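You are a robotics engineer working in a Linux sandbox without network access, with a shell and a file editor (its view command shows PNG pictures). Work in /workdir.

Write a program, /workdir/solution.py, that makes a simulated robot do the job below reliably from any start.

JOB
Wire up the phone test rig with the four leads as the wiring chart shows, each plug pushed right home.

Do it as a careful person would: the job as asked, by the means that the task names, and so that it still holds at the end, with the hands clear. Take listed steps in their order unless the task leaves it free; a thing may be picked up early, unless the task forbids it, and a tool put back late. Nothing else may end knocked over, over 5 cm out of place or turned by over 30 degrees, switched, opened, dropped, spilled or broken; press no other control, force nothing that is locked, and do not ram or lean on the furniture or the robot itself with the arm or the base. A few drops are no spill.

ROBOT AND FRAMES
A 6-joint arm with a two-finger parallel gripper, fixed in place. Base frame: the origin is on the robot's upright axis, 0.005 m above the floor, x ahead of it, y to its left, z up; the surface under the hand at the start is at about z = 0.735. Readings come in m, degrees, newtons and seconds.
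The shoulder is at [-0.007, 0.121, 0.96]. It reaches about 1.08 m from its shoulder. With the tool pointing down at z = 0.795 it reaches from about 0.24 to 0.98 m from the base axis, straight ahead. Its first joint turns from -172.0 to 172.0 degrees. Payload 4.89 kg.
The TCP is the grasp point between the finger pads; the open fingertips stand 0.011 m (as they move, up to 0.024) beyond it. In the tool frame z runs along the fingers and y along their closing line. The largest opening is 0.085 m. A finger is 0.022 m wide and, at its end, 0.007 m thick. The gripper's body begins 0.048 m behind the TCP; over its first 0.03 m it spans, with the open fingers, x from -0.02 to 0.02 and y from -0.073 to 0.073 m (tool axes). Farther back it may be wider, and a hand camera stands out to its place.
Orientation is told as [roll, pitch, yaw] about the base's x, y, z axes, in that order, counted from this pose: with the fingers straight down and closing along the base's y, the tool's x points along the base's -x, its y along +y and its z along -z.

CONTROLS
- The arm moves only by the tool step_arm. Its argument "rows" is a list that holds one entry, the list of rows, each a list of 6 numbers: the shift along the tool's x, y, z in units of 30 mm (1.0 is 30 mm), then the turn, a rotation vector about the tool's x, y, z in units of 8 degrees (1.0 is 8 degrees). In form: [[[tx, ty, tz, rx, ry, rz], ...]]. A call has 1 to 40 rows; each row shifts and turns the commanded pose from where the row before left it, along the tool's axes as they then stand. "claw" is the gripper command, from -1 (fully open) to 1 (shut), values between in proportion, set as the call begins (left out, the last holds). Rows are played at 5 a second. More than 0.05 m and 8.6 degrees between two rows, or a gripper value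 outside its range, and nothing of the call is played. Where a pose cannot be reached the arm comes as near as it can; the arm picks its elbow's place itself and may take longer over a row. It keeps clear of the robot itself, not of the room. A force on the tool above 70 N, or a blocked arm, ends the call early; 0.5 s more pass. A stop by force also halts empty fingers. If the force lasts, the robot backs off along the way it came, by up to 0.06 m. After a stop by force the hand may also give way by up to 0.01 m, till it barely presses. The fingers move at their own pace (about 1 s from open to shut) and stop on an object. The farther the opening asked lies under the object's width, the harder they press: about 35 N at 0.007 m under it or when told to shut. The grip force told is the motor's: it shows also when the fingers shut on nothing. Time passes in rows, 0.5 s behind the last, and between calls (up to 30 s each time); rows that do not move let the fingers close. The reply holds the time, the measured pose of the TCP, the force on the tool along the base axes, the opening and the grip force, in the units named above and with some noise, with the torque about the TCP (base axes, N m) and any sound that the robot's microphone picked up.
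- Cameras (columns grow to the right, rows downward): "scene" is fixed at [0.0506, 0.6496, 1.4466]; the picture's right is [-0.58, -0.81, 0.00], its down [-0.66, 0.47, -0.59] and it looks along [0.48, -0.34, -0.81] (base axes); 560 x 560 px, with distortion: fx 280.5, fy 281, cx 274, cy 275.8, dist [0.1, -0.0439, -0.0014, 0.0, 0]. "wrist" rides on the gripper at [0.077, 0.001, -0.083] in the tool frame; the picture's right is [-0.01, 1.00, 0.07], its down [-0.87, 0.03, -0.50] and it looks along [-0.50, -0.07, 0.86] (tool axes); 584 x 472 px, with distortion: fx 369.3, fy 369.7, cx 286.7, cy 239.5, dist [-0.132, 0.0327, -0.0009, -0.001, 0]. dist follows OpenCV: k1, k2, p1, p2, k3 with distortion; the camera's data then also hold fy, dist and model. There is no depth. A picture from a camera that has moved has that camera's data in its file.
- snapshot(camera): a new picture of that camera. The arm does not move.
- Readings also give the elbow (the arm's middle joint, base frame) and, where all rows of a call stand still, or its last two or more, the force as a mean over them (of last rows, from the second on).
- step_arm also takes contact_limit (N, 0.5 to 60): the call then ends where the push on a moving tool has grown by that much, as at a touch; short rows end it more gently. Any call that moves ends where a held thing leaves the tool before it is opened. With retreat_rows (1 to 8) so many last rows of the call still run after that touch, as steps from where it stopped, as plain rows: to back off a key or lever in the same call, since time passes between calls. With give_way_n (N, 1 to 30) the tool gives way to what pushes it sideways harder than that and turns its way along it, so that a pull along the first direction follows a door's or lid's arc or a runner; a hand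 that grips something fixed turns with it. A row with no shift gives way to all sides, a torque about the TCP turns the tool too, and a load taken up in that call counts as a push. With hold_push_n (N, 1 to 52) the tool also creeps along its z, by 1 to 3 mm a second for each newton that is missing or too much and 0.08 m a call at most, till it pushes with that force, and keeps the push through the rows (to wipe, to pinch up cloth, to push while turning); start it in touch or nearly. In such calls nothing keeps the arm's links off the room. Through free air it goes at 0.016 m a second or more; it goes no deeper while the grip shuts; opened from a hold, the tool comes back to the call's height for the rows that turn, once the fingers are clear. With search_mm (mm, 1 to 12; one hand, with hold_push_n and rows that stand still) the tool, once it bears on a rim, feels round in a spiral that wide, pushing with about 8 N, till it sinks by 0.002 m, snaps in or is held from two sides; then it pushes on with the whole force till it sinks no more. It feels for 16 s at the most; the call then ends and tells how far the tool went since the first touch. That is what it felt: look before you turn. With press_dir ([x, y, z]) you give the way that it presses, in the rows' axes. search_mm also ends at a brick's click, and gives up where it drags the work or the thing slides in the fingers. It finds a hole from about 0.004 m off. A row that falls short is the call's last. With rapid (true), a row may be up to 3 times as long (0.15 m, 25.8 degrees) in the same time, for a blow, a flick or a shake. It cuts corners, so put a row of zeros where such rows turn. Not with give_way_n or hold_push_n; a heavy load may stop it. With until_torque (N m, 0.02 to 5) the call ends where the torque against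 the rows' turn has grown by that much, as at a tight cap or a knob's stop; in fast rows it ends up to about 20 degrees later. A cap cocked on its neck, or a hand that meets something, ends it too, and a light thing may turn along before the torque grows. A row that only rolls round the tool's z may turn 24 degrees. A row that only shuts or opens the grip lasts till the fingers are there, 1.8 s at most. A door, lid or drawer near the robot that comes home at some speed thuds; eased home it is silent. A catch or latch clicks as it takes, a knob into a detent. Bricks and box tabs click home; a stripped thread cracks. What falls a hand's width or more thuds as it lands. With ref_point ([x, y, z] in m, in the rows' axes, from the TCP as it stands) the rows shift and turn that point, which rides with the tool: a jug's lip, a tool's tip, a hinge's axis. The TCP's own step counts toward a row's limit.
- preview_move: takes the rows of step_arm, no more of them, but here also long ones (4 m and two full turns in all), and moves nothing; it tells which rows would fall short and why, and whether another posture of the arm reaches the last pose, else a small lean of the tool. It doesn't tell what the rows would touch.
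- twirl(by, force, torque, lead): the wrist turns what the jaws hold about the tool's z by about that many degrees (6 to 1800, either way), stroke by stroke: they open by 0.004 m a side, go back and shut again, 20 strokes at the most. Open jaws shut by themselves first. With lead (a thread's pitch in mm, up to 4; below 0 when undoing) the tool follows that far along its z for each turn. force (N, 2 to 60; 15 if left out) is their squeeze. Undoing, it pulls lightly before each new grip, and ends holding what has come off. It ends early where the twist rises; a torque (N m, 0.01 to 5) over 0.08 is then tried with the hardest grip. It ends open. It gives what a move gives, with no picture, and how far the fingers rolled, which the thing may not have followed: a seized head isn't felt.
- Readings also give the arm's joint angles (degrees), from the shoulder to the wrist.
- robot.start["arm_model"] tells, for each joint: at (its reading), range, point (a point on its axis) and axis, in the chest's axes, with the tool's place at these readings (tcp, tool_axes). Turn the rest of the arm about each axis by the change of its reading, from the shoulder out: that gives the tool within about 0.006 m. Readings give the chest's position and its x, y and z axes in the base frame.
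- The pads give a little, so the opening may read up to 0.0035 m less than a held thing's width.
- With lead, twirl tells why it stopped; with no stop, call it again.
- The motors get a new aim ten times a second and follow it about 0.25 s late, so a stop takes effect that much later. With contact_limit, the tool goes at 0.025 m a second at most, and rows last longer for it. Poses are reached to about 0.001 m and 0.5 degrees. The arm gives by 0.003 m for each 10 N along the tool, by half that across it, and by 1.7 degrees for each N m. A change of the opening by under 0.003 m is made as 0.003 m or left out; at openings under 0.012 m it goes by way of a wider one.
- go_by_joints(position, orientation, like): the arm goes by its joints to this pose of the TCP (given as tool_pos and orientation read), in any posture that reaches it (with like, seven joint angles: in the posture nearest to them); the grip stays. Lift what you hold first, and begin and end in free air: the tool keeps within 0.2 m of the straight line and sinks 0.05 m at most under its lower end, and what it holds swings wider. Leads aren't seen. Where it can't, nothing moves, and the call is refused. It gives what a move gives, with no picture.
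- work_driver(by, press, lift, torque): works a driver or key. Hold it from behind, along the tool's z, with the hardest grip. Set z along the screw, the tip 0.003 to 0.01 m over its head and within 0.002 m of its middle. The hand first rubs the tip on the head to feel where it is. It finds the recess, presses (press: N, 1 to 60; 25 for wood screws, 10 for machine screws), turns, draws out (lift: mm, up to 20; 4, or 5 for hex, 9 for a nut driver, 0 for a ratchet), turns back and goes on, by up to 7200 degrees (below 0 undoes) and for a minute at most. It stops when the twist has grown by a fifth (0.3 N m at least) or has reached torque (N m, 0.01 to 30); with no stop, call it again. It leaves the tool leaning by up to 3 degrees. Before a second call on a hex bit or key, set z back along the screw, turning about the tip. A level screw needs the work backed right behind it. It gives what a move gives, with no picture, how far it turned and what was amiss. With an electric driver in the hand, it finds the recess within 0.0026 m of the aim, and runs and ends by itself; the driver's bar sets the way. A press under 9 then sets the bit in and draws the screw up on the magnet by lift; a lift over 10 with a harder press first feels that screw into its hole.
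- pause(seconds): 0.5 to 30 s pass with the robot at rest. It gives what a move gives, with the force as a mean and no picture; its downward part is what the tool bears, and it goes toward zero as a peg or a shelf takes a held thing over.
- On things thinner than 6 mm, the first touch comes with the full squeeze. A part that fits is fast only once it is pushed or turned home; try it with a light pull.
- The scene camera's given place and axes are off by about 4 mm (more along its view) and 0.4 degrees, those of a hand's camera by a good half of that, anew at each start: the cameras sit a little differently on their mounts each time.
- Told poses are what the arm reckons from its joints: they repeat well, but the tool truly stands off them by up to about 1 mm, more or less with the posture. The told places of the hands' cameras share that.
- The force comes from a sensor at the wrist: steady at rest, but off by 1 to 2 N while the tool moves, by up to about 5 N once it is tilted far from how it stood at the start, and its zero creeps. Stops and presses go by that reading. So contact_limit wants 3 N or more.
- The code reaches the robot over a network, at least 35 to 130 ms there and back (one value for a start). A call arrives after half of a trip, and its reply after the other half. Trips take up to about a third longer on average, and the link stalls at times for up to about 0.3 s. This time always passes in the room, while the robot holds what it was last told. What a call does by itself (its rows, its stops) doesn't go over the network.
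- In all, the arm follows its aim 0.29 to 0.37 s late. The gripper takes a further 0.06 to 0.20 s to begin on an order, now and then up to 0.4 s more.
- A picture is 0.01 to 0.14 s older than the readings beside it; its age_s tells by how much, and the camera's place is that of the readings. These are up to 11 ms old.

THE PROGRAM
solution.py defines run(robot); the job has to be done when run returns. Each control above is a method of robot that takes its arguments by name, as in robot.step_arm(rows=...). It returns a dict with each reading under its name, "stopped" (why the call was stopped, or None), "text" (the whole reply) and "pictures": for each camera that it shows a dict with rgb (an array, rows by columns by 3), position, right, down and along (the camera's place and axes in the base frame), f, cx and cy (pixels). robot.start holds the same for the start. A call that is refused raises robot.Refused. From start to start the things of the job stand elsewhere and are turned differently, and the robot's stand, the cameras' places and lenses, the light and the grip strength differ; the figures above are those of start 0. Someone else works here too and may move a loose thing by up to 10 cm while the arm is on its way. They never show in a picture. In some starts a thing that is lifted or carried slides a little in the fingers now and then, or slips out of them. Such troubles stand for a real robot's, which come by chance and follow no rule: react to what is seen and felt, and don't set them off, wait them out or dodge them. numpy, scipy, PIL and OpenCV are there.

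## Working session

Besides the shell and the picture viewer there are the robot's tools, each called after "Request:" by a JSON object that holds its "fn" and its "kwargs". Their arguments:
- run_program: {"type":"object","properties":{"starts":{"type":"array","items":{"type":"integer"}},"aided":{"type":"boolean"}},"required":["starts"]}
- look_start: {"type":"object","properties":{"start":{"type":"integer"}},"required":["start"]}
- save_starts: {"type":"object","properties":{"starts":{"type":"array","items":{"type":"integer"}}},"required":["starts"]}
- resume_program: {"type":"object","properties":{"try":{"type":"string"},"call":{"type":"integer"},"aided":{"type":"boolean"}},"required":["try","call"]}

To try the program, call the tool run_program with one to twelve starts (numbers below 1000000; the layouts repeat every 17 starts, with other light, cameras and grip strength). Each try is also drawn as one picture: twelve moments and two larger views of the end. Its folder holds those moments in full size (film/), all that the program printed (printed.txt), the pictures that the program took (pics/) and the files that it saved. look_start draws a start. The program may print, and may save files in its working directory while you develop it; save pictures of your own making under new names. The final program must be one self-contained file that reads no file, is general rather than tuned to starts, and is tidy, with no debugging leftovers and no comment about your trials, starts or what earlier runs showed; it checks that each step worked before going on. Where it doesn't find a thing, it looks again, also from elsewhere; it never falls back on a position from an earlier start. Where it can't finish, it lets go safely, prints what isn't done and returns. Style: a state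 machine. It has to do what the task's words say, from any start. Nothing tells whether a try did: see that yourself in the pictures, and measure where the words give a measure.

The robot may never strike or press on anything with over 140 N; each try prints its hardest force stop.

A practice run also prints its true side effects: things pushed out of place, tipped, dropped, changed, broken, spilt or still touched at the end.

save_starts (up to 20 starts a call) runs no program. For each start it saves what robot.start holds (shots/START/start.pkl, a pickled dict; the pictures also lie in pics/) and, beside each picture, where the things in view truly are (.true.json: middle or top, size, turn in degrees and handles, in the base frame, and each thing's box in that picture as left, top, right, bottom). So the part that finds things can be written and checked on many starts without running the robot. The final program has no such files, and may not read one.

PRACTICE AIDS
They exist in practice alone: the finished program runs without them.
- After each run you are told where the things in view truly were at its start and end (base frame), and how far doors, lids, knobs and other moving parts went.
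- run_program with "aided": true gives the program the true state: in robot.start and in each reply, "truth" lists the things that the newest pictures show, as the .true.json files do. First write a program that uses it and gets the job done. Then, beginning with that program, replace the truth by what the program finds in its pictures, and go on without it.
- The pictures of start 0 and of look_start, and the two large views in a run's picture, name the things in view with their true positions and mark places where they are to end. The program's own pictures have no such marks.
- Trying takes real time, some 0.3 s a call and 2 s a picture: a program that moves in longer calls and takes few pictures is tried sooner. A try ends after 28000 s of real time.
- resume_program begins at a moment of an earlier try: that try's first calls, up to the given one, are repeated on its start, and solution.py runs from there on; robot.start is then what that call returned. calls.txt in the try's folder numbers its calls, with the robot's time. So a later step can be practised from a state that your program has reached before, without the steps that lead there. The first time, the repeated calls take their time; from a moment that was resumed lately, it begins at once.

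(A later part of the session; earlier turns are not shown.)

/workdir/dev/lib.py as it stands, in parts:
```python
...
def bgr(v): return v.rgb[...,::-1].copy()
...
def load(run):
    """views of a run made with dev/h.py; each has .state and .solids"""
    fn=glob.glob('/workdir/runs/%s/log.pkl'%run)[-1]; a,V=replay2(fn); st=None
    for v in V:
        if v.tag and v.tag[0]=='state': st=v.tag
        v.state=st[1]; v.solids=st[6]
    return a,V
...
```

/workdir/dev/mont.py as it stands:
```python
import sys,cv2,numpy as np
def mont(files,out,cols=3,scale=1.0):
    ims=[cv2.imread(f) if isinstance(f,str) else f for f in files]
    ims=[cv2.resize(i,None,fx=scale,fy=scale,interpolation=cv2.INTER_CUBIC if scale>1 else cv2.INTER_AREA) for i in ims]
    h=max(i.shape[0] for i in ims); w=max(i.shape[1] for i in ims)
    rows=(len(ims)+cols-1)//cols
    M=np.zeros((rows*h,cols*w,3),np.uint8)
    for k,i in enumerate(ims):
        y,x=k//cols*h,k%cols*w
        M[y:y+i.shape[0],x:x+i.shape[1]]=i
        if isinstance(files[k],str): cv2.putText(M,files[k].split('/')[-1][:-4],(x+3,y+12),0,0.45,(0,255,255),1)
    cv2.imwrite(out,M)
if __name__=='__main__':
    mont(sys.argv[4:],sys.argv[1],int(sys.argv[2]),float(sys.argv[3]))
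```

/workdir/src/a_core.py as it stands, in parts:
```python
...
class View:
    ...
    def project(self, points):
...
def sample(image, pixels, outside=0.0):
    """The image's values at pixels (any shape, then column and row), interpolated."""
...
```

```bash
cd /workdir && cat src/f_room.py && cat dev/h.py && cat dev/s.py && cat dev/t_held.py
```

```text
# ---------------------------------------------------------------- room for the hand

CAMERA_SOLID = box_corners((0.03, -0.025, -0.125), (0.105, 0.025, -0.075))
COLLAR_SOLID = np.array([0.055 * unit(angle) + z * UP for angle in range(0, 360, 30) for z in (-0.081, -0.15)])
WRIST_RADIUS = 0.06
CARRY_OPENING = 0.03


@functools.lru_cache(None)
def hand_points(millimetres):
    """Points all over the gripper and its camera, in the tool frame, at an opening."""
    solids = gripper_solids(millimetres / 1000) + [CAMERA_SOLID, COLLAR_SOLID]
    shares = np.array([(a, b, 8 - a - b) for a in range(9) for b in range(9 - a)]) / 8
    points = np.vstack([(shares @ solid[ConvexHull(solid).simplices]).reshape(-1, 3) for solid in solids])
    return np.vstack([*solids, points[np.unique(np.rint(points / 0.007), axis=0, return_index=True)[1]]])


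class Room:
    """Knows the things that stand on the table, as convex solids, and takes the hand round them."""

    def __init__(self, arm):
        self.arm = arm
        self.solids, self.faces = {}, {}
        self.tried = []            # poses of past grasps: a thing that still lies there wasn't got
        for index, box in enumerate(RIG_BOXES + RIG_FEET):
            self.put(("rig", index), box_corners(*box))

    def put(self, name, solid):
        self.solids[name] = solid
        self.faces[name] = np.unique(ConvexHull(solid).equations.round(6), axis=0)

    def remove(self, name):
        self.solids.pop(name, None)
        self.faces.pop(name, None)

    def distance(self, points):
        return np.min([(points @ faces[:, :3].T + faces[:, 3]).max(-1) for faces in self.faces.values()], axis=0)

    def clearance(self, pose, opening):
        hand = pose.tool().out(hand_points(round(1000 * opening)))
        return min(self.distance(hand).min(), self.distance(self.arm.posture(pose)[2][1:]).min() - WRIST_RADIUS)

    def is_clear(self, goals, opening):
        """Whether the way through the goals keeps off things, at least as well as its ends do."""
        poses = self.arm.way(*goals, step=0.015)
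        margin = min(0.012, *(self.clearance(pose, opening) - 0.002 for pose in (self.arm.pose, poses[-1])))
        return all(self.clearance(pose, opening) > margin for pose in poses)

    def route(self, *goals, height=0.0, opening=None):
        """A clear way: up to at least the height, along above the goals, and down to the last."""
        opening = max(self.arm.gap, opening or 0)
        for level in (height, 0.07, 0.1, 0.13, 0.17, 0.22, 0.31):
            raised = [pose.at_height(max(pose.tip[2], level, height)) for pose in (self.arm.pose, *goals)]
            if self.is_clear([*raised, goals[-1]], opening):
                break
        return [*raised, goals[-1]]

    def go(self, *goals, height=0.0, opening=None, step=0.03):
        self.arm.travel(*self.route(*goals, height=height, opening=opening), step=step, opening=opening)

    def sight(self, view):
        return Sight(view, self.solids.values())

    def viewpoint(self, frame, heading, tilt, distance):
        """The free pose, nearest to the one asked for, from which the camera sees a plug's place."""
        camera = self.arm.mount
        ray = camera.axes @ [0, -np.sin(np.radians(10)), np.cos(np.radians(10))]
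        ends = frame.out([[-0.025, 0, 0], [0.02, 0, 0], [0, -0.015, 0], [0, 0.015, 0]])
        choices = [(abs(swing) / 60 + abs(more_tilt) / 20 + farther / 0.06, swing, more_tilt, farther)
                   for swing in range(-150, 181, 30) for more_tilt in (-15, 0, 15, 30)
                   for farther in (0, 0.04, 0.09, 0.15, 0.22)]
        for _, swing, more_tilt, farther in sorted(choices):
            pose = Pose(np.zeros(3), heading + swing, tilt + more_tilt - 20)
            pose = pose.shifted(frame.origin - pose.tool().out(camera.origin + (distance + farther) * ray))
            sight_lines = np.linspace(ends, np.tile(pose.tool().out(camera.origin), (len(ends), 1)), 40)[3:]
            if (pose.tip[2] > 0.04 and self.arm.reaches(pose) and self.distance(sight_lines).min() > 0.002
                    and self.clearance(pose, CARRY_OPENING) > 0.012):
                return pose
        return None


# ---------------------------------------------------------------- where to take hold

GRIP_SETBACK = 0.003       # the fingertips hold a plug this far behind its middle
PLUG_LEANS, PINCH_LEANS = (14, 18, 11, 22, 26, 30), (0, 10, -10, 20, 30)
FINGER_THICKNESS = 0.007
LEAST_PLAY, MOST_PLAY = 0.0015, 0.006

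Grasp = namedtuple("Grasp", "pose opening cost")
Pinch = namedtuple("Pinch", "grasp behind turned")


def strip_across(frame, offsets):
    """Points beside a frame, as far along it as a finger is wide: one row for each offset."""
    places = np.stack(np.meshgrid(np.arange(-0.011, 0.0111, 0.001), offsets, [0]), -1)[:, :, 0]
    return frame.origin + places @ turn(frame.heading).T


def side_room(sights, frame, half_width):
    """How much bare table lies left and right of a thing, where the fingers would come down."""
    offsets = np.arange(0.003, 0.022, 0.001)
    room = []
    for side in (1, -1):
        points = strip_across(frame, side * (half_width + offsets))
        black_less_shadows = ndimage.minimum_filter(clutter_at(sights, points, ["black"]), 3)
        clutter = np.maximum(black_less_shadows, clutter_at(sights, points, ["white", "orange", "green"]))
        taken = ndimage.uniform_filter(clutter, 3).max(1) > 0.55
        room.append(offsets[taken.argmax()] if taken.any() else offsets[-1])
    return np.array(room)


def plan_grasp(room, sights, frame, width, leans):
    """The grasp across a thing whose length lies along the frame's x, or None if the hand can't get there."""
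    spare = side_room(sights, frame, width / 2) - FINGER_THICKNESS
    crowding = np.interp(spare, [-0.001, 0.0, 0.003, 0.008], [15, 5, 1, 0]).sum()
    for left, right in (np.clip(spare / 2, LEAST_PLAY, MOST_PLAY), (LEAST_PLAY, LEAST_PLAY)):
        for rank, lean in enumerate(np.add(leans, frame.pitch)):
            middle, up = frame.out([0, (left - right) / 2, 0]), frame.axes[:, 2]
            height = 0.001 + FINGER_HALF_WIDTH * abs(np.sin(np.radians(lean)))
            pose, opening = Pose(middle + up * (height - middle[2]) / up[2], frame.heading, lean), width + left + right
            if all(room.arm.reaches(p) and room.clearance(p, opening) > 0.002 for p in (pose, pose.shifted(0.03 * UP))):
                misses = sum(np.linalg.norm(old.tip - pose.tip) < 0.012 and abs(wrap(old.heading - pose.heading)) < 30
                             for old in room.tried)
                return Grasp(pose, opening, crowding + 0.2 * rank + 6 * misses)
    return None


def plug_axis(plug, behind):
    """A frame on the plug's axis, this far behind its middle, without the plug's roll."""
    return Frame(plug.frame.out([-behind, 0, 0]), turn(plug.frame.heading, 0 if plug.lies_flat else plug.frame.pitch))


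def plug_grasp(room, sights, plug):
    """The grasp from which a loose plug can be pushed in, or None."""
    return plan_grasp(room, sights, plug_axis(plug, GRIP_SETBACK), plug.kind.width, PLUG_LEANS)


def plan_pinch(room, sights, plug):
    """Where else to take a plug or its cable: the grasp, how far behind the plug, and the hand's turn against it."""
    frames = trace_cable(sights, plug, 0.15)[1:]
    across = np.arange(-0.008, 0.0081, 0.001)
    breadths = [likeness_at(sights, plug.colour, strip_across(frame, across))[0].sum(0).max() for frame in frames]
    places = [(Frame(plug.frame.origin, turn(plug.frame.heading)), plug.kind.width, 0.0, 0.0)]
    places += [(frame, 2 * CABLE_RADIUS + 0.001, BODY_HALF + SLEEVE_LENGTH + (index + 2) * TRACE_STEP,
                3 * max(breadth - min(np.percentile(breadths, 20), 6) - 1, 0))      # broad where two strands run together
               for index, (frame, breadth) in enumerate(zip(frames, breadths))]
    pinches = []
    for frame, width, behind, cost in places:
        for turned in (0, 180):
            grasp = plan_grasp(room, sights, frame @ Frame(np.zeros(3), turn(turned)), width, PINCH_LEANS)
            if grasp:
                pinches.append(Pinch(grasp._replace(cost=grasp.cost + cost + 30 * behind + turned / 180), behind, turned))
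    return min(pinches, key=lambda pinch: pinch.grasp.cost, default=None)


def crowding_at(room, sights, spots, colours):
    """How near these leads and the fixed things come to each of the spots: 0 where a plug could lie free."""
    around = np.stack(np.meshgrid(*[np.arange(-0.05, 0.051, 0.003)] * 2, [0]), -1).reshape(-1, 3)
    nearness = ramp(np.linalg.norm(around, axis=1), 0.055, 0.0)
    points = np.asarray(spots)[:, None] + around
    return (((clutter_at(sights, points, colours) > 0.5) | (room.distance(points) < 0)) * nearness).max(1)


def laying_curve(end, side, width=0.09):
    """Poses that let a hanging lead down in a U, its free plug first, on one side of the held one."""
    radius = width / 2
    leg = (LEAD_LENGTH - np.pi * radius) / 2
    poses = []
    for along in np.arange(LEAD_LENGTH - 0.055, 0, -0.0075):
        angle = np.clip((along - leg) / radius, 0, np.pi)
        back = min(along, leg) + radius * np.sin(angle) - max(along - leg - np.pi * radius, 0)
        rise = np.interp(along, [0, 0.05, 0.215, 0.315], [0.02, 0.03, 0.225, 0.31])
        poses.append(Pose(end.tip + [side * radius * (1 - np.cos(angle)), -back, rise],
                          90 + side * 130 * angle / np.pi, end.lean))
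    return poses


np.set_printoptions(suppress=True,linewidth=200,precision=3)
def _truth(a,col,near=None):
    T=[t for n,k,r in a.robot.log[-3:] for t in r.get('truth',[]) if col in t['name'] and 'plug' in t['name']]
    if near is not None: T=sorted(T,key=lambda t:np.linalg.norm(a.world.into(t['centre'])-near))[:1]
    return T
def _err(a,p):
    mid=p.frame.out([(p.kind.pin_length-SLEEVE_LENGTH)/2,0,0]); T=_truth(a,p.colour,mid)
    if not T: return ''
    t=T[0]; e=(mid-a.world.into(t['centre']))@turn(p.frame.heading)*1000
    return 'err%s'%np.r_[e,wrap(p.frame.heading-(t['yaw']+90-a.world.heading)),p.frame.pitch-(t['tilt']-90)].round(1)
def _pl(p): return '%s %s (%.3f %.3f %.3f) h%.0f p%.0f r%.0f s%.2f'%(p.colour,p.kind.name,*p.frame.origin,p.frame.heading,p.frame.pitch,p.frame.roll,p.score)
def _wrap(cls,name,after,before=None):
    f=getattr(cls,name)
    @functools.wraps(f)
    def g(s,*a,**k):
        if before: before(s,*a)
        try: r=f(s,*a,**k)
        except Stopped as e:
            if cls is Job: print('   STOPPED',name,str(e)[:150],s.arm.pose.tip,s.arm.gap)
            raise
        after(s,r,*a); return r
    setattr(cls,name,g)
def _calls(a): return sum(n not in('note','start') for n,_,_ in a.robot.log)
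def _state(name):
    def before(s):
        a=s.arm; a.robot.note('state',name,a.world.origin,a.world.axes,a.mount_error.origin,a.mount_error.axes,dict(s.room.solids))
        print('%d t%.0f %s'%(_calls(a),a.reply['t'],name.upper()))
    def after(s,r):
        a=s.arm
        if name=='measure_sockets':
            a.robot.note('rig',a.world.origin,a.world.axes); a.robot.note('mount',a.mount_error.origin,a.mount_error.axes)
            print('   mount',a.mount_error.origin*1000,'sock z',np.array([p[2] for p in s.places.values()])*1000)
        if name=='survey':
            for l in s.waiting():
                for p in l.loose: print('   ',_pl(p))
        if name=='choose' and s.plan:
            p=s.plan; g=p.grasp or p.pinch.grasp
            print('   plan %.1f %s lean %.0f open %.0f gcost %.1f'%(p.cost,_pl(p.plug),g.pose.lean,g.opening*1000,g.cost),'HANG'*p.hanging,'PINCH %.3f %d'%p.pinch[1:] if p.pinch else '',_err(a,p.plug) if r.__name__!='inspect' else '')
        if name in('take_plug','shift_plug','unplug'): print('   gap',a.gap,'grip',a.reply['grasp_force'],r.__name__,s.hold and (s.hold.hand.tip*1000).round(1))
    _wrap(Job,name,after,before)
for _n in 'find_rig feel_table measure_sockets read_chart survey choose inspect take_plug carry_hanging carry put_down insert accept check_seat shift_plug unplug recover check_all clear_hand'.split():
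    if hasattr(Job,_n): _state(_n)
_wrap(Job,'seat_gap',lambda s,r:print('   seat',s.socket.name,r and round(r*1000,1)))
_wrap(Arm,'feel_down',lambda s,r,*a:print('   felt',r and round(r*1000,1),s.force.round(1)))
_wrap(Hold,'look',lambda s,r,*a:print('   held',(s.hand.tip*1000).round(1),'lean %.1f ag %.2f'%(s.hand.lean,r),_err(s.arm,Plug(s.colour,s.kind,s.frame(s.arm.tool),0))))
_wrap(Hold,'is_caught',lambda s,r:print('   caught',r,[(np.array(q['force'])@s.arm.world.axes).round(1) for n,k,q in s.arm.robot.log[-3:]]))
def _push(s,r,lim):
    a=s.arm; out=[]; keep=a.reply; place=_J[0].places[_J[0].socket.name]
    for n,k,q in a.robot.log[s._n:]:
        a.reply=q; p=(s.frame(a.tool).out([BODY_HALF+s.kind.pin_length,0,0])-place)*1000
        out.append('%.1f:%.0f%s'%(p[1],-a.force[1],'*' if q.get('heard') else ''))
    print('   push',s.kind.name,s.snapped,'off',p[[0,2]].round(1),'d %.1f |'%p[1],' '.join(out)); a.reply=keep
_wrap(Hold,'push',_push,lambda s,*a:setattr(s,'_n',len(s.arm.robot.log)))
_J=[]
def run(robot):
    import sys,traceback,time
    robot=Rec(robot); old=sys.stdout; sys.stdout=open('out.txt','w',buffering=1); t0=time.process_time()
    try:
        job=Job(robot); _J[:]=[job]; job.run()
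        print('left',[k.name for l in job.leads for k in l.empty],'tries',[l.tries for l in job.leads],'cpu %.0f'%(time.process_time()-t0),file=old)
    except Exception: traceback.print_exc(file=old,limit=-3)
    finally: sys.stdout.close(); sys.stdout=old; robot.save()
# one line per handling: s.py run...
import sys,re
for run in sys.argv[1:]:
    print('==',run); line=''; plan=''; seats=[]; prev=''
    for l in open('/workdir/runs/%s/out.txt'%run):
        l=l.rstrip()
        m=re.match(r'\s+plan \S+ (\w+) (\w+) \((\S+) (\S+) (\S+)\) h(\S+) p(\S+) r(\S+) s(\S+) lean (\S+) open \S+ gcost (\S+) (\S*) (PINCH \S+ \S+)?',l)
        if m:
            g=m.groups(); plan='%s-%s(%.0f,%.0f,%.0f)h%s'%(g[0][:2],g[1][0],*[float(x)*1000 for x in g[2:5]],g[5])+(' p%s'%g[6] if abs(float(g[6]))>5 else '')+(' r%s'%g[7] if abs(float(g[7]))>12 else '')+(' s%s'%g[8] if float(g[8])<.75 else '')+(' l%s'%g[9] if g[9] not in('14','0') else '')+(' g%s'%g[10] if float(g[10])>1.5 else '')+' '+g[11][:1]+(g[12] or '').replace('INCH ',''); continue
        m=re.match(r'(\d+) t\d+ (\w+)',l)
        if m:
            c,s=m.groups()
            if s in('TAKE_PLUG','SHIFT_PLUG'): print(line); line=c+' '+plan
            elif s in('PUT_DOWN','RECOVER','CHECK_SEAT','UNPLUG'): line+=' '+s
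            elif s=='SURVEY' and prev in('INSPECT','CHOOSE','TAKE_PLUG'): line+=' [%s:%s>SURVEY]'%(c,prev)
            prev=s; continue
        m=re.match(r'\s+felt (\S+)',l)
        if m and line and (m.group(1)=='None' or float(m.group(1))>1.5): line+=' felt'+m.group(1)
        m=re.match(r'\s+held \[\s*(\S+)\s+\S+\s+(\S+)\s*\] lean (\S+) ag (\S+)',l)
        if m: line+=' held(%.0f,%.0f,%.0f'%tuple(map(float,m.groups()[:3]))+(' a'+m.group(4) if float(m.group(4))<.7 else '')+')'
        m=re.match(r'\s+push \w+ (\w)\w+ off \[(.*?)\] d (\S+)',l)
        if m: line+=' %s%s'%(m.group(1),m.group(3))+('[%s]'%m.group(2) if max(abs(float(x)) for x in m.group(2).split())>1 else '')
        if 'caught' in l: line+=' c'+l.split()[1][0]
        if 'STOPPED' in l or 'Not done' in l or "n't" in l: line+=' '+l.strip()[:90]
        if l.startswith('   seat'): seats.append(l.split()[-1])
    print(line); print('seats',' '.join(seats))
import sys
exec(open('/workdir/dev/lib.py').read())
import re
ims=[]
for run in sys.argv[2:]:
    a,V=load(run); txt=open('/workdir/runs/%s/out.txt'%run).read()
    for v in of(V,'carry'):
        T=[t for t in v.truth if 'plug' in t['name']]
        if not T: continue
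        t=min(T,key=lambda t:np.linalg.norm(a.world.into(t['centre'])-Pose.of(v.tool).tip))
        col,kn=t['name'].split()[:2]; k=KN[kn]
        if not re.search(sys.argv[1],t['name']): continue
        f=Frame(a.world.into(t['centre']),turn(90,t['tilt']-90)); f=f@Frame([-(k.pin_length-.01)/2,0,0],np.eye(3))
        h=Hold.__new__(Hold); h.arm=a; h.colour=col; h.kind=k; h.hand=Hold.squared(f,v.tool); a.look=lambda:v
        t0=h.hand; ag=h.look()
        s='%s %.1f %.1f %.1f a%.2f'%(run[4:],*((h.hand.tip-t0.tip)*1000)[[0,2]],h.hand.lean-t0.lean,ag); print(col,kn,s)
        ims.append(pcrop(v,Plug(col,k,h.frame(v.tool),0),50,4,s))
mont(ims[:8],'/workdir/v/a.png',4,1)
```

```bash
cd /workdir && python3 dev/s.py 023_start18 023_start22 023_start24 023_start25 023_start26 023_start27 023_start28 023_start29 023_start30 023_start32 023_start33; cat dev/lib.py; sed -n 1,60p src/b_rig.py
```

```text
== 023_start18

41 or-s(6,-56,4)h76  held(-2,-0,16) T6.3
78 or-w(50,-137,5)h160  held(-2,-2,16) T8.0
122 wh-w(536,76,6)h127  held(-2,-2,8) F3.2[0.4 1.2] cT F7.1 CHECK_SEAT
176 wh-s(506,-80,6)h17 g1.6 P0.053 0
193 wh-s(340,-81,5)h50  held(-2,-1,12 a0.67) T5.0
237 bl-b(-136,172,6)h88  held(-2,-2,13) T9.1
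276 bl-b(-99,-124,6)h159  held(-2,-2,13) T9.7
327 gr-j(541,-7,5)h72 P0.048 0
344 gr-j(499,-80,5)h76  held(-3,-1,14) T13.6
386 gr-j(497,-109,5)h31  held(-3,-1,15) T13.2
seats 0.1 -0.8 -0.3 0.7 -0.2 0.5 0.8 -0.1 0.2
== 023_start22

41 wh-w(526,-64,5)h101  held(-3,-2,7) F-1.6 cF held(-4,-4,7 a0.66) F-0.0[1.2 0.8] cF held(-4,-2,9 a0.60) F-0.2[-0.1 -1.3] cF held(-4,-2,10 a0.66) F5.0[-0.2  1.5] cT T8.0
134 wh-s(430,-84,5)h33  held(-3,-2,13) T5.9
189 bl-b(-132,132,6)h103  held(-4,-3,12) T9.8
230 bl-b(-95,-124,6)h155  held(-4,-2,12) T10.5
277 or-s(2,202,4)h128 l11 H held(-2,-1,12) T5.8
327 or-w(132,-21,5)h124 l10 P0.033 0
352 or-w(115,-21,6)h127 P0.033 0 UNPLUG held(-2,-3,12) T5.2
421 or-w(94,-33,5)h146 s0.70 P0.038 0
438 or-w(85,-145,6)h-162  held(-3,-2,14) T9.6
479 gr-j(476,152,5)h24 P0.000 0
501 gr-j(488,-61,5)h39 g1.9 P0.043 0 felt3.2
518 gr-j(403,-90,5)h82  held(-3,-1,12) F11.2 cT T13.8
569 gr-j(481,-83,5)h-5  held(-3,-1,13 a0.63) F-0.0 cF held(-3,-1,13) F0.2 cF held(-3,-1,14) F0.2[ 0.1 -1.5] cF held(-3,-2,15 a0.69) F5.2[0.2 2.6] cT F5.7[-0.   1.9] CHECK_SEAT T14.8
seats 0.5 7.3 -0.8 0.8 0.5 0.2 1.1 0.6 0.5 -0.2
== 023_start24

41 or-s(-78,23,4)h60 l18  held(-4,0,18) F1.5 cT T7.5
87 or-w(17,-137,6)h147  held(-3,-2,15) F3.0 cT T8.7
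139 bl-b(-196,240,5)h84 H held(-2,-2,12) F5.3 cT T10.5
194 bl-b(130,-112,6)h36  held(-2,-3,12) F3.9 cT T9.2
242 gr-j(505,180,5)h122 H held(-4,-1,9) F9.2 cT F10.5 CHECK_SEAT T15.1
323 gr-j(286,-118,5)h151  held(-3,-1,13) F8.6 cT T13.7
377 wh-w(554,149,6)h65  held(-3,-3,15) F1.3 cF held(-2,-2,8 a0.65) F0.6[0. 2.] cT F3.3[-0.1  1.5] CHECK_SEAT F15.9 CHECK_SEAT
481 wh-w(253,-109,6)h101  held(-3,-2,12) F0.6 cT F5.7 CHECK_SEAT T8.9
552 wh-s(454,-149,5)h21  held(-2,-2,14 a0.63) F1.9[0.1 1.1] cT T5.3
seats 4.7 6.8 None 1.9 -0.6 -0.3 0.1 -0.2 0.1 0.6 -0.1 -0.5
== 023_start25

41 gr-j(424,-50,5)h136  held(-5,-2,11) F1.4 cF held(-4,-4,9) F7.2 cT T14.3
109 gr-j(445,-82,5)h15  held(-3,-1,12) F8.2 cT T14.7
168 wh-s(551,118,4)h107 H held(-3,-1,13) F1.9 cT T6.3
219 wh-w(215,-106,5)h138 P0.033 0
236 wh-w(156,-90,5)h144  held(-4,-2,15) F3.1 cT T9.2
292 bl-b(-165,109,6)h99 s0.69 H felt4.2 [300:TAKE_PLUG>SURVEY]
308 or-w(-121,9,5)h84 P0.033 0
337 or-w(-81,-88,14)h97 s0.64 P0.043 0
356 or-s(-36,-110,4)h134  held(-4,-0,14) F2.7 cT T6.8
405 or-w(281,-70,7)h24 p-13 l-2  held(-4,-7,10) F3.3 cT T9.4
457 bl-b(-165,110,6)h100 s0.69 g7.0 H felt4.6 [465:TAKE_PLUG>SURVEY]
477 bl-b(-142,116,6)h83 s0.70 g5.0  felt3.9 held(-4,2,13) F4.9 cT T10.5[-0.2  1.1]
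528 bl-b(-51,-135,6)h-176  held(-3,-2,12) F3.9 cT T9.3
seats 0.1 0.2 0.1 0.4 0.7 1.0 -0.1 -0.3
== 023_start26

43 wh-w(568,-80,5)h127  held(-2,-2,8 a0.69) F-0.7 cF held(-2,-3,11) T8.6
96 wh-s(436,-113,4)h26  held(-3,-1,13) T6.2
141 gr-j(380,-40,5)h84 H held(-3,-1,12) T15.3
188 gr-j(349,-84,5)h108  held(-3,-2,13) T15.4
233 bl-b(-158,183,5)h96 s0.74  held(-4,-2,12) T12.2
275 bl-b(-126,-109,6)h156  held(-3,-2,12) T10.8
316 or-w(-112,68,5)h101 P0.000 0
333 or-w(-114,-80,5)h121 H held(-4,-2,15) T9.8
376 or-s(230,-95,4)h62 P0.038 0
393 or-s(204,-81,4)h67  held(-4,-1,14) T6.9
seats -0.5 0.0 0.1 -0.0 -0.4 0.2 -0.6 -0.8
== 023_start27

47 gr-j(318,-41,5)h113  held(-3,-1,13) F9.5 cT T14.4
97 gr-j(452,-39,5)h72  held(-4,-1,14) F9.9 cT T14.2
155 wh-w(537,139,6)h92  held(-4,-3,14) T9.1
195 wh-s(482,-97,4)h56  held(-3,-1,11 a0.58) F2.1 cT T5.2
248 bl-b(-150,245,5)h132 s0.72  held(-2,-3,13) T10.3
291 bl-b(-184,13,6)h135 s0.73 P0.038 0
308 bl-b(-8,-81,6)h110 s0.72  held(-4,-3,12) T10.5
349 or-w(-135,133,5)h81 H held(-4,-2,15) F5.5 cT T9.8
401 or-s(215,-83,4)h68  held(-4,-1,15) F2.8 cT T6.7
seats -0.4 0.1 0.2 -0.0 0.2 1.0 -0.3 0.4
== 023_start28

43 or-s(90,-75,4)h72  held(-3,-1,15) T6.7
80 or-w(40,-98,5)h147  held(-3,-2,15) F4.0 cT T9.0
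134 bl-b(-154,161,6)h110 s0.64  held(-3,-2,12) F5.5 cT T9.7
181 bl-b(-112,-126,6)h158 s0.71  held(-2,-2,13) F5.2 cT T9.7
235 gr-j(530,32,5)h105 P0.038 0
264 wh-s(437,-23,14)h94 p-6 r-37 s0.55 g1.8 P0.058 0
281 wh-w(315,-104,5)h150 H held(-2,-2,7 a0.61) F2.7[0.3 1.8] cT T9.7[-0.1  1.4]
338 wh-s(374,-107,4)h-14  held(-4,-1,14 a0.58) F2.9 cT T6.5
382 gr-j(403,-77,4)h79  held(-3,-1,13) F10.6 cT T15.3
433 gr-j(457,-89,5)h42  held(-3,-1,12) F10.7 cT T13.4
seats -0.2 0.8 0.4 0.3 0.2 0.1 -0.3 0.3
== 023_start29

43 or-s(-81,27,4)h66 l22 g2.9  held(-4,-1,23) F3.3 cT T7.0
91 or-w(22,-129,5)h152  held(-3,-3,14) F4.8 cT T9.7
149 bl-b(-182,165,6)h79 H held(-3,-3,12) F4.5 cT F9.8 CHECK_SEAT
209 bl-b(100,-62,6)h72 s0.68  held(-3,-3,12) F4.9 cT F7.0 CHECK_SEAT F7.0 CHECK_SEAT F7.8 CHECK_SEAT F8.2 CHECK_SEAT F8.5 CHECK_SEAT
358 wh-s(616,118,3)h100 H felt1.9 held(-2,2,16) F2.9 cT T6.3
408 wh-w(222,-109,5)h133  held(-4,-3,15) F4.2 cT T9.9
457 gr-j(589,136,5)h55 H held(-2,-3,13) F8.8 cT T13.5
516 gr-j(331,-78,5)h121  held(-3,0,13 a0.43) F-0.6 cF held(-4,1,15 a0.59) F7.1 cT F7.7 CHECK_SEAT F11.7 CHECK_SEAT F11.5 CHECK_SEAT F11.8 CHECK_SEAT F12.3 CHECK_SEAT T14.2
seats 0.2 3.1 2.6 2.3 2.1 1.6 5.7 2.8 2.5 2.1 1.8 0.4 1.6 0.4 0.1 0.3 0.8 -0.1 0.0
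== 023_start30

43 or-s(-36,-35,4)h101  held(-4,-1,15) T7.4
80 or-w(19,-117,5)h159  held(-3,-2,15) T9.7
127 wh-w(532,85,5)h99 s0.67  held(-2,-2,7 a0.68) F-0.4[0.8 1.2] cF held(-3,-4,14) T8.4
182 wh-s(462,-74,4)h29  held(-2,-1,10) F-0.4 cF held(-2,-1,11 a0.65) T6.5
244 gr-j(397,227,5)h135 H held(-3,-1,12) T14.1
291 gr-j(402,-47,5)h65  held(-4,-1,12) T15.1
336 bl-b(-87,151,5)h115 l-10 P0.000 0
353 bl-b(-54,-68,6)h110  held(-3,-2,12) T10.1
392 bl-b(-80,-76,6)h158  held(-3,-2,12) T10.3
seats -0.6 0.1 -0.1 0.1 0.1 0.6 0.4 -0.7
== 023_start32

43 wh-w(562,3,5)h158  held(-2,-3,8) F2.4[0.2 1.4] cT T7.6[0.2 1.4]
90 wh-s(402,-99,4)h30  held(-3,-2,12 a0.57) T5.8
132 bl-b(-164,114,6)h96 s0.72  held(-3,-3,13) F4.3 cT T10.3
183 bl-b(-80,-141,6)h177  held(-3,-2,13) F4.6 cT F10.1 CHECK_SEAT
244 or-w(-77,160,5)h132 l-10 P0.000 0
267 or-s(-144,-64,4)h152  held(-3,-1,15) F3.1 cT T7.3
310 or-w(122,-229,6)h-171  held(-2,-4,7) F2.0 cT T8.2
358 gr-j(492,150,5)h59 l10 g2.5 P0.038 180
381 gr-j(469,-99,5)h87 g3.5 P0.103 0
398 gr-j(375,-96,5)h119 g3.6 P0.108 0
415 gr-j(401,-100,5)h126 g3.0 P0.093 0
432 gr-j(454,-93,5)h112  held(-3,-1,13) F10.2 cT T14.6
483 gr-j(464,-112,5)h38  held(-3,-2,13) F8.6 cT T13.8
seats -0.4 -0.4 0.0 0.4 -0.3 0.2 0.5 -0.6 -0.4
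== 023_start33

43 wh-w(606,-5,5)h48  held(-2,-0,9) F-0.7[-0.   1.9] cF held(-3,-0,12) T7.7
98 wh-s(422,-124,4)h4  held(-3,-2,13) T5.4
141 bl-b(-182,112,6)h122 s0.68  held(-4,-2,11) F5.7 cT T10.6
189 bl-b(-117,-126,6)h164  held(-4,-3,12) F6.4 cT T8.8
240 or-s(-101,137,4)h135 l-10 P0.000 0
269 gr-j(465,191,4)h60 g2.1 P0.038 180
296 or-w(-93,-105,6)h47 g2.5 P0.083 0
315 or-s(-139,-74,4)h117  held(-3,-1,12) T5.9
352 or-w(-40,-102,5)h152  held(-4,-3,14) T8.7
390 gr-j(460,-108,4)h75 P0.038 0
411 gr-j(359,-79,5)h125 g2.3 P0.078 0
428 gr-j(458,-95,5)h49 g4.8 P0.038 0 felt2.4
445 gr-j(394,-91,5)h82  held(-3,-2,12) F11.7 cT T15.6
497 gr-j(469,-83,5)h17  held(-3,-2,13) F10.4 cT T13.5
seats 0.5 0.7 1.2 0.5 1.7 0.6 -1.2 -0.1
import glob,sys,pickle,json,os
sys.path.insert(0,'/workdir/dev')
for f in sorted(glob.glob('/workdir/src/*.py')): exec(compile(open(f).read(),f,'exec'))
from mont import mont
class Fake:
    def __init__(s,st): s.start=st
def shot(s): return pickle.load(open(f'/workdir/shots/{s}/start.pkl','rb'))
def draw_solids(im,view,solids,col=(0,255,255),k=1):
    for s in solids:
        cv2.polylines(im,[cv2.convexHull(np.rint(((view.project(s)+0.5)*k-0.5)*8).astype(np.int32))],True,col,1,cv2.LINE_AA,3)
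    return im
def bgr(v): return v.rgb[...,::-1].copy()
def unpack(r):
    r=dict(r); r['pictures']={k:dict(p,rgb=cv2.imdecode(p['rgb'],1)) for k,p in r.get('pictures',{}).items()}; return r
def replay(fn):
    log=pickle.load(open(fn,'rb')); a=Arm(Fake(unpack(log[0][2]))); V=[]; T={}
    for n,kw,r in log:
        if n=='note' and kw[0]=='rig': a.world=Frame(kw[1],kw[2])
    for n,kw,r in log:
        for t in r.get('truth',[]): T[(t['name'],tuple(t['centre']))]=t
        if 'tool_pos' in r: a.reply=r
        if n=='snapshot' and kw['camera']=='wrist':
            v=a.wrist_view(unpack(r)['pictures']['wrist']); v.gap=a.gap; V.append(v)
    return a,V,list(T.values())
def calibrated(s):
    a,V,T=replay('/workdir/data/survey%d.pkl'%s)
    for _ in range(2):
        rig,me,S=fit_sockets(V[6:14]); a.world=a.world@rig; a.mount_error=a.mount_error@me
        for v in V: v.frame=rig.inverse()@v.frame@me; v.tool=rig.inverse()@v.tool
    return a,V,T
GOOD=[s for s in range(17) if s not in (4,8,12)]
def replay2(fn):
    """views with the notes applied as they come; each view has .truth, .call, .gap"""
    log=pickle.load(open(fn,'rb')); a=Arm(Fake(unpack(log[0][2]))); V=[]; c=0
    for n,kw,r in log:
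        if n=='note' and kw[0]=='rig': a.world=Frame(kw[1],kw[2])
        if n=='note' and kw[0]=='mount': a.mount_error=Frame(kw[1],kw[2])
    tag=None
    for n,kw,r in log:
        if n=='note': tag=kw
        if n not in('note','start'): c+=1
        if 'tool_pos' in r: a.reply=r
        if n=='snapshot' and kw['camera']=='wrist':
            v=a.wrist_view(unpack(r)['pictures']['wrist']); v.gap=a.gap; v.call=c; v.truth=r.get('truth',[]); v.tag=tag; v.t=a.reply['t']; V.append(v)
    return a,V
def crop(v,p,half=80,k=2):
    c=v.project(p); im=cv2.getRectSubPix(bgr(v),(2*half,2*half),tuple(map(float,np.rint(c)+0.5)))
    im=cv2.resize(im,None,fx=k,fy=k,interpolation=cv2.INTER_CUBIC); cv2.putText(im,str(getattr(v,'call','')),(3,14),0,0.5,(0,255,255)); return im
np.set_printoptions(linewidth=200,suppress=True,precision=4)
KINDS={'black':(BARREL,BARREL),'orange':(WIDE,SLIM),'white':(WIDE,SLIM),'green':(JACK,JACK)}
KN={k.name:k for k in (BARREL,WIDE,SLIM,JACK)}
def perr(a,p,T):
    c=[t for t in T if p.colour in t['name'] and 'plug' in t['name']]
    if not c: return None
    mid=p.frame.out([(p.kind.pin_length-SLEEVE_LENGTH)/2,0,0])
    t=min(c,key=lambda t:np.linalg.norm(a.world.into(t['centre'])-mid))
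    e=(mid-a.world.into(t['centre']))@turn(p.frame.heading)*1000
    return np.r_[e,wrap(p.frame.heading-(t['yaw']+90-a.world.heading)),p.frame.pitch-(t['tilt']-90),p.frame.roll], p.kind.name in t['name']
def draw_plug(im,v,p,col=(0,255,255),k=1,off=0):
    for sh in plug_shapes(p.kind):
        cv2.polylines(im,[cv2.convexHull(np.rint(((v.project(p.frame.out(sh))-off+0.5)*k-0.5)*8).astype(np.int32))],True,col,1,cv2.LINE_AA,3)
def pcrop(v,p,half=50,k=3,txt=''):
    c=np.rint(v.project(p.frame.origin)); im=crop(v,p.frame.origin,half,k); draw_plug(im,v,p,k=k,off=c-half+1)
    cv2.putText(im,txt,(3,im.shape[0]-5),0,0.45,(255,0,255)); return im
def load(run):
    """views of a run made with dev/h.py; each has .state and .solids"""
    fn=glob.glob('/workdir/runs/%s/log.pkl'%run)[-1]; a,V=replay2(fn); st=None
    for v in V:
        if v.tag and v.tag[0]=='state': st=v.tag
        v.state=st[1]; v.solids=st[6]
    return a,V
def of(V,*states): return [v for v in V if v.state in states]
# ---------------------------------------------------------------- the rig

SOCKET_HEIGHT = 0.040
RIG_BOXES = [((-0.040, 0, 0), (0.040, 0.110, 0.108)),      # supply
             ((0.049, 0, 0), (0.167, 0.080, 0.084)),       # hub
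             ((0.175, 0, 0), (0.264, 0.080, 0.108)),       # meter
             ((0.272, 0, 0), (0.371, 0.165, 0.052)),       # phone on its stand
             ((0.381, 0, 0), (0.456, 0.080, 0.130))]       # speaker
RIG_FEET = [(((u0 + u1) / 2 - 0.014, v1, 0), ((u0 + u1) / 2 + 0.014, v1 + 0.026, 0.004))
            for (u0, _, _), (u1, v1, _) in RIG_BOXES]
RIG_MIDDLE = np.array([0.21, 0.04, 0.05])
PHONE_SCREEN = np.array([0.322, 0.032, 0.047])

BEIGE, CHARCOAL, BLUE, GREY = (215, 210, 190), (58, 58, 62), (45, 110, 190), (105, 105, 108)
CRIMSON, BLACK, PAPER, DISPLAY = (185, 45, 75), (25, 25, 28), (215, 215, 215), (130, 150, 115)
TABLE_GREY = (175, 175, 178)


def patch(colour, low, high, counts, normal, shade=1.0):
    """Sample points of a flat patch: place, normal and colour in each row."""
    lines = [a + (b - a) * (np.arange(n) + 0.5) / n for a, b, n in zip(low, high, counts)]
    places = np.stack(np.meshgrid(*lines), -1).reshape(-1, 3)
    return np.c_[places, np.tile([*normal, *(shade * np.array(colour))], (len(places), 1))]


def rig_looks():
    def top(colour, u0, u1, v0, v1, height, columns, rows):
        return patch(colour, (u0, v0, height), (u1, v1, height), (columns, rows, 1), UP)

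    def front(colour, u0, u1, w0, w1, columns, rows):
        return patch(colour, (u0, 0, w0), (u1, 0, w1), (columns, 1, rows), (0, -1, 0), 0.72)

    return np.vstack([
        top(BEIGE, -0.04, 0.04, 0.03, 0.11, 0.108, 6, 6), top(BEIGE, -0.04, 0.04, 0, 0.01, 0.108, 6, 1),
        top(CHARCOAL, 0.049, 0.167, 0.03, 0.08, 0.084, 9, 4), top(PAPER, 0.078, 0.138, 0.008, 0.028, 0.084, 4, 2),
        top(BLUE, 0.175, 0.264, 0.03, 0.08, 0.108, 8, 5), top(PAPER, 0.187, 0.253, 0.008, 0.028, 0.108, 4, 2),
        top(BLACK, 0.29, 0.353, 0.008, 0.10, 0.047, 4, 5), top(CRIMSON, 0.354, 0.36, 0, 0.10, 0.047, 1, 6),
        top(GREY, 0.381, 0.456, 0.03, 0.08, 0.130, 5, 3), top(PAPER, 0.386, 0.451, 0.008, 0.028, 0.130, 4, 1),
        front(BEIGE, -0.04, 0.04, 0, 0.055, 6, 4), front(DISPLAY, -0.033, 0.033, 0.06, 0.082, 4, 1),
        front(CHARCOAL, 0.049, 0.167, 0.022, 0.06, 9, 2), front(CHARCOAL, 0.049, 0.167, 0, 0.01, 9, 1),
        front(BLUE, 0.175, 0.264, 0, 0.056, 7, 4), front(DISPLAY, 0.187, 0.253, 0.06, 0.082, 5, 2),
        front(CHARCOAL, 0.272, 0.371, 0, 0.03, 7, 2), front(CRIMSON, 0.283, 0.315, 0.033, 0.047, 4, 1),
        front(CRIMSON, 0.33, 0.345, 0.033, 0.047, 2, 1), front(GREY, 0.381, 0.456, 0, 0.05, 5, 3),
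        top(TABLE_GREY, -0.04, 0.456, -0.02, -0.005, 0, 26, 1)])


class Likeness:
    """Scores how well a coloured model, set down somewhere, matches the pictures."""

    WEIGHTS = np.array([1.0, 1.6, 1.3])

    def __init__(self, looks, views):
        self.places, self.normals = looks[:, :3], looks[:, 3:6]
        self.wanted = tones(looks[:, 6:]) * self.WEIGHTS
        self.views = views
        self.images = [tones(blur(view.rgb, 1.0)) * self.WEIGHTS.astype(np.float32) for view in views]

    def scores(self, origins, heading, size=1.0):
        """One correlation for each picture and origin, lowered where little is in sight."""
        axes = turn(heading)
```

```bash
cd /workdir && python3 dev/t_held.py "white wide" 023_start18 023_start22 023_start24 023_start26 023_start27 023_start28 023_start30 023_start32 023_start33
```

```text
white wide start18 1.9 0.6 -4.2 a0.93
white wide start22 1.6 0.5 -7.6 a0.70
white wide start24 0.7 0.4 -1.4 a0.88
white wide start24 1.4 0.7 -4.3 a0.81
white wide start26 2.5 0.9 -5.6 a0.69
white wide start27 1.7 0.6 -5.3 a0.61
white wide start28 0.8 0.3 -3.0 a0.58
white wide start30 2.1 0.7 -6.1 a0.66
white wide start32 1.0 0.3 -3.8 a0.81
white wide start33 1.2 0.2 -5.8 a0.68
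```

View /workdir/v/a.png

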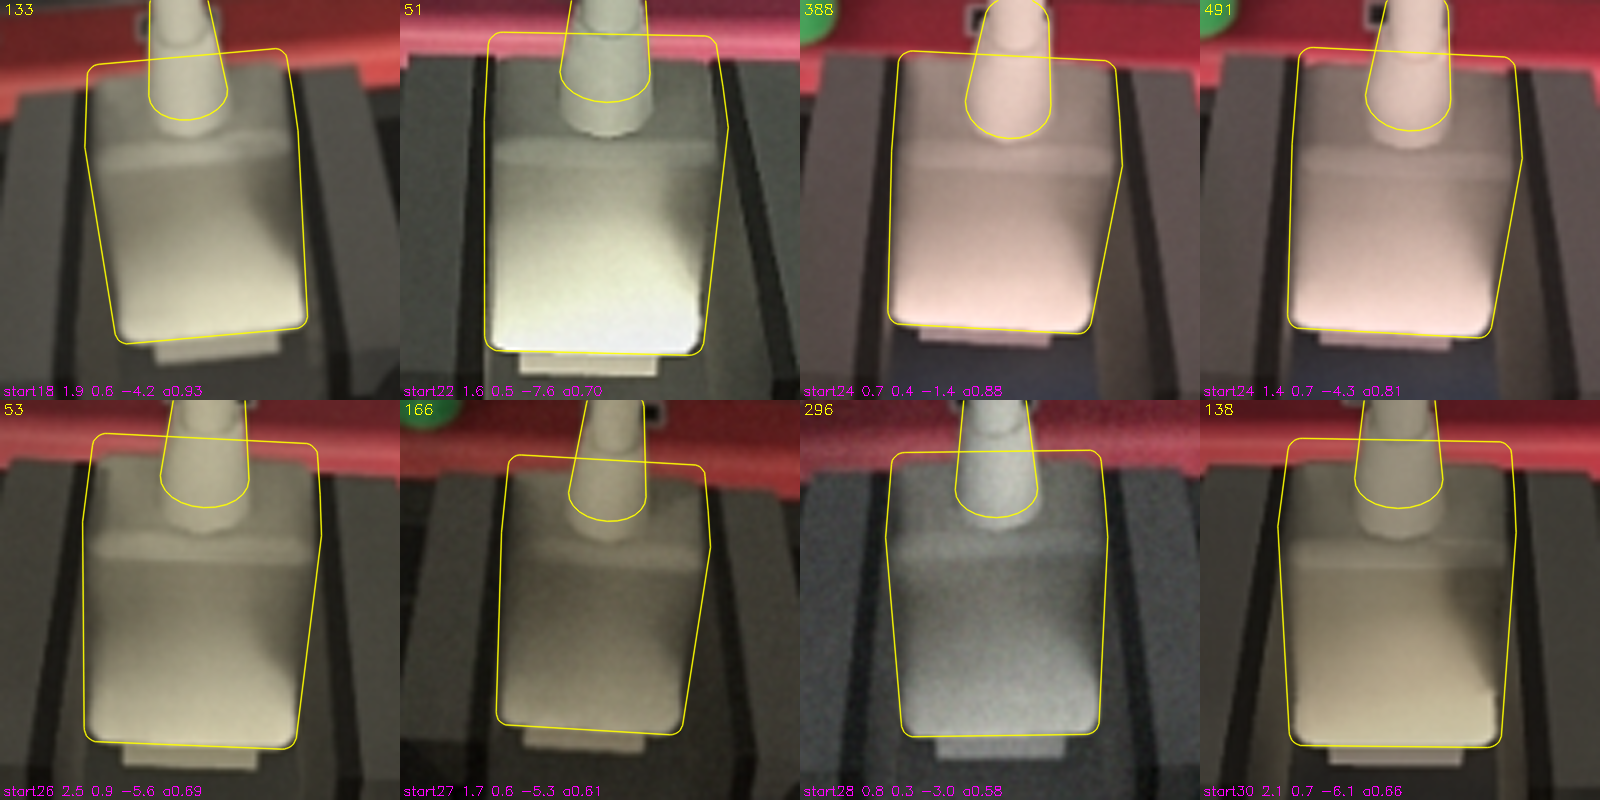

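```bash
cd /workdir && cat dev/show.py; cat > /tmp/p1.py <<'E'
exec(open('/workdir/dev/lib.py').read())
ims=[]
for run,c in (('023_start22',51),('023_start24',388),('023_start30',138)):
    a,V=load(run)
    v=[v for v in V if v.call==c][0]; ims.append(bgr(v))
    v=[v for v in V if v.state=='find_rig'][-1]
    # top view of the phone
    us,vs=np.meshgrid(np.arange(0.26,0.385,0.0003),np.arange(0.18,-0.02,-0.0004))
    P=np.stack([us,vs,np.full_like(us,0.047)],-1)
    im=sample(v.rgb,v.project(P))[...,::-1].astype(np.uint8).copy()
    for y in np.arange(0,0.18,0.02): cv2.putText(im,'%.2f'%y,(0,int((0.18-y)/0.0004)),0,0.4,(0,255,255))
    ims.append(cv2.resize(im,(584,472)))
mont(ims[::2]+ims[1::2],'/workdir/v/a.png',3,0.9)
E
python3 /tmp/p1.py
```

```text
# show.py run out cols scale calls...   (a-b ranges)
import sys
exec(open('/workdir/dev/lib.py').read())
a,V=load(sys.argv[1]); ims=[]
for c in sys.argv[5:]:
    lo,hi=(map(int,c.split('-')) if '-' in c else (int(c),int(c)))
    for v in V:
        if lo<=v.call<=hi:
            im=bgr(v); cv2.putText(im,'%d %s'%(v.call,v.state),(3,24),0,0.9,(0,255,255),2); ims.append(im)
mont(ims,'/workdir/v/%s.png'%sys.argv[2],int(sys.argv[3]),float(sys.argv[4])); print(len(ims))
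```

View /workdir/v/a.png

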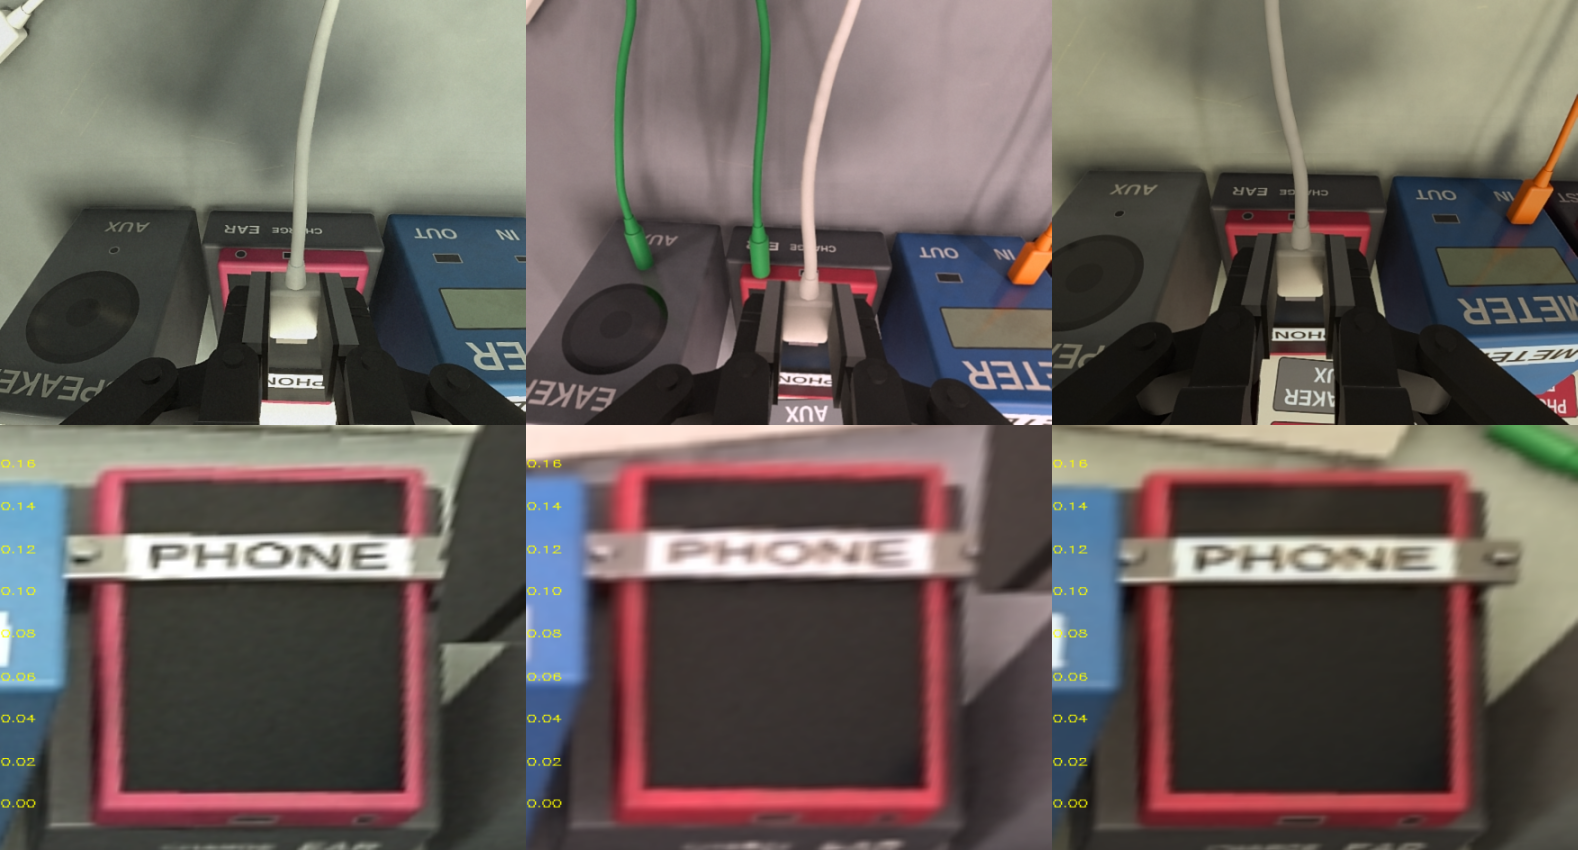

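```bash
cd /workdir && python3 dev/t_held.py "green|black|orange|white slim" 023_start22 023_start25 023_start29 023_start24 | sort | awk '{printf "%s | ", $0} NR%3==0{print ""}'; python3 dev/t_held.py "green" 023_start22 023_start25 023_start29 023_start24 >/dev/null
```

```text
black barrel start22 0.3 0.1 -1.3 a0.76 | black barrel start22 0.4 0.2 -1.1 a0.92 | black barrel start24 -0.0 -0.1 -0.8 a0.84 | 
black barrel start24 0.3 0.1 -0.5 a0.90 | black barrel start25 0.2 0.0 -1.0 a0.87 | black barrel start25 0.3 0.0 -1.6 a0.87 | 
black barrel start29 -0.2 -0.1 -1.6 a0.92 | black barrel start29 -0.5 -0.2 -2.2 a0.87 | green jack start22 -0.2 -0.1 -0.9 a0.73 | 
green jack start22 0.2 -0.1 -1.4 a0.91 | green jack start24 -0.2 -0.2 -0.3 a0.94 | green jack start24 0.5 0.3 -1.1 a0.95 | 
green jack start25 -0.1 -0.1 -1.2 a0.97 | green jack start25 0.5 0.2 -1.1 a0.86 | green jack start29 -0.8 -0.4 -1.4 a0.98 | 
green jack start29 0.0 0.0 0.0 a0.30 | orange slim start22 -0.1 -0.1 0.3 a0.90 | orange slim start22 0.3 0.1 0.7 a0.90 | 
orange slim start24 0.3 0.2 0.3 a0.90 | orange slim start25 0.4 0.1 0.7 a0.95 | orange slim start29 -1.3 -0.8 0.2 a0.86 | 
orange wide start22 0.2 0.1 0.4 a0.94 | orange wide start24 0.4 0.2 0.9 a0.92 | orange wide start25 0.7 0.2 0.3 a0.93 | 
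orange wide start29 -0.8 -0.4 0.9 a0.96 | white slim start22 -0.1 -0.1 -1.1 a0.69 | white slim start24 0.9 0.4 -1.3 a0.62 | 
white slim start25 1.3 0.4 1.3 a0.80 | white slim start29 -0.9 -0.3 1.6 a0.78 | 
```

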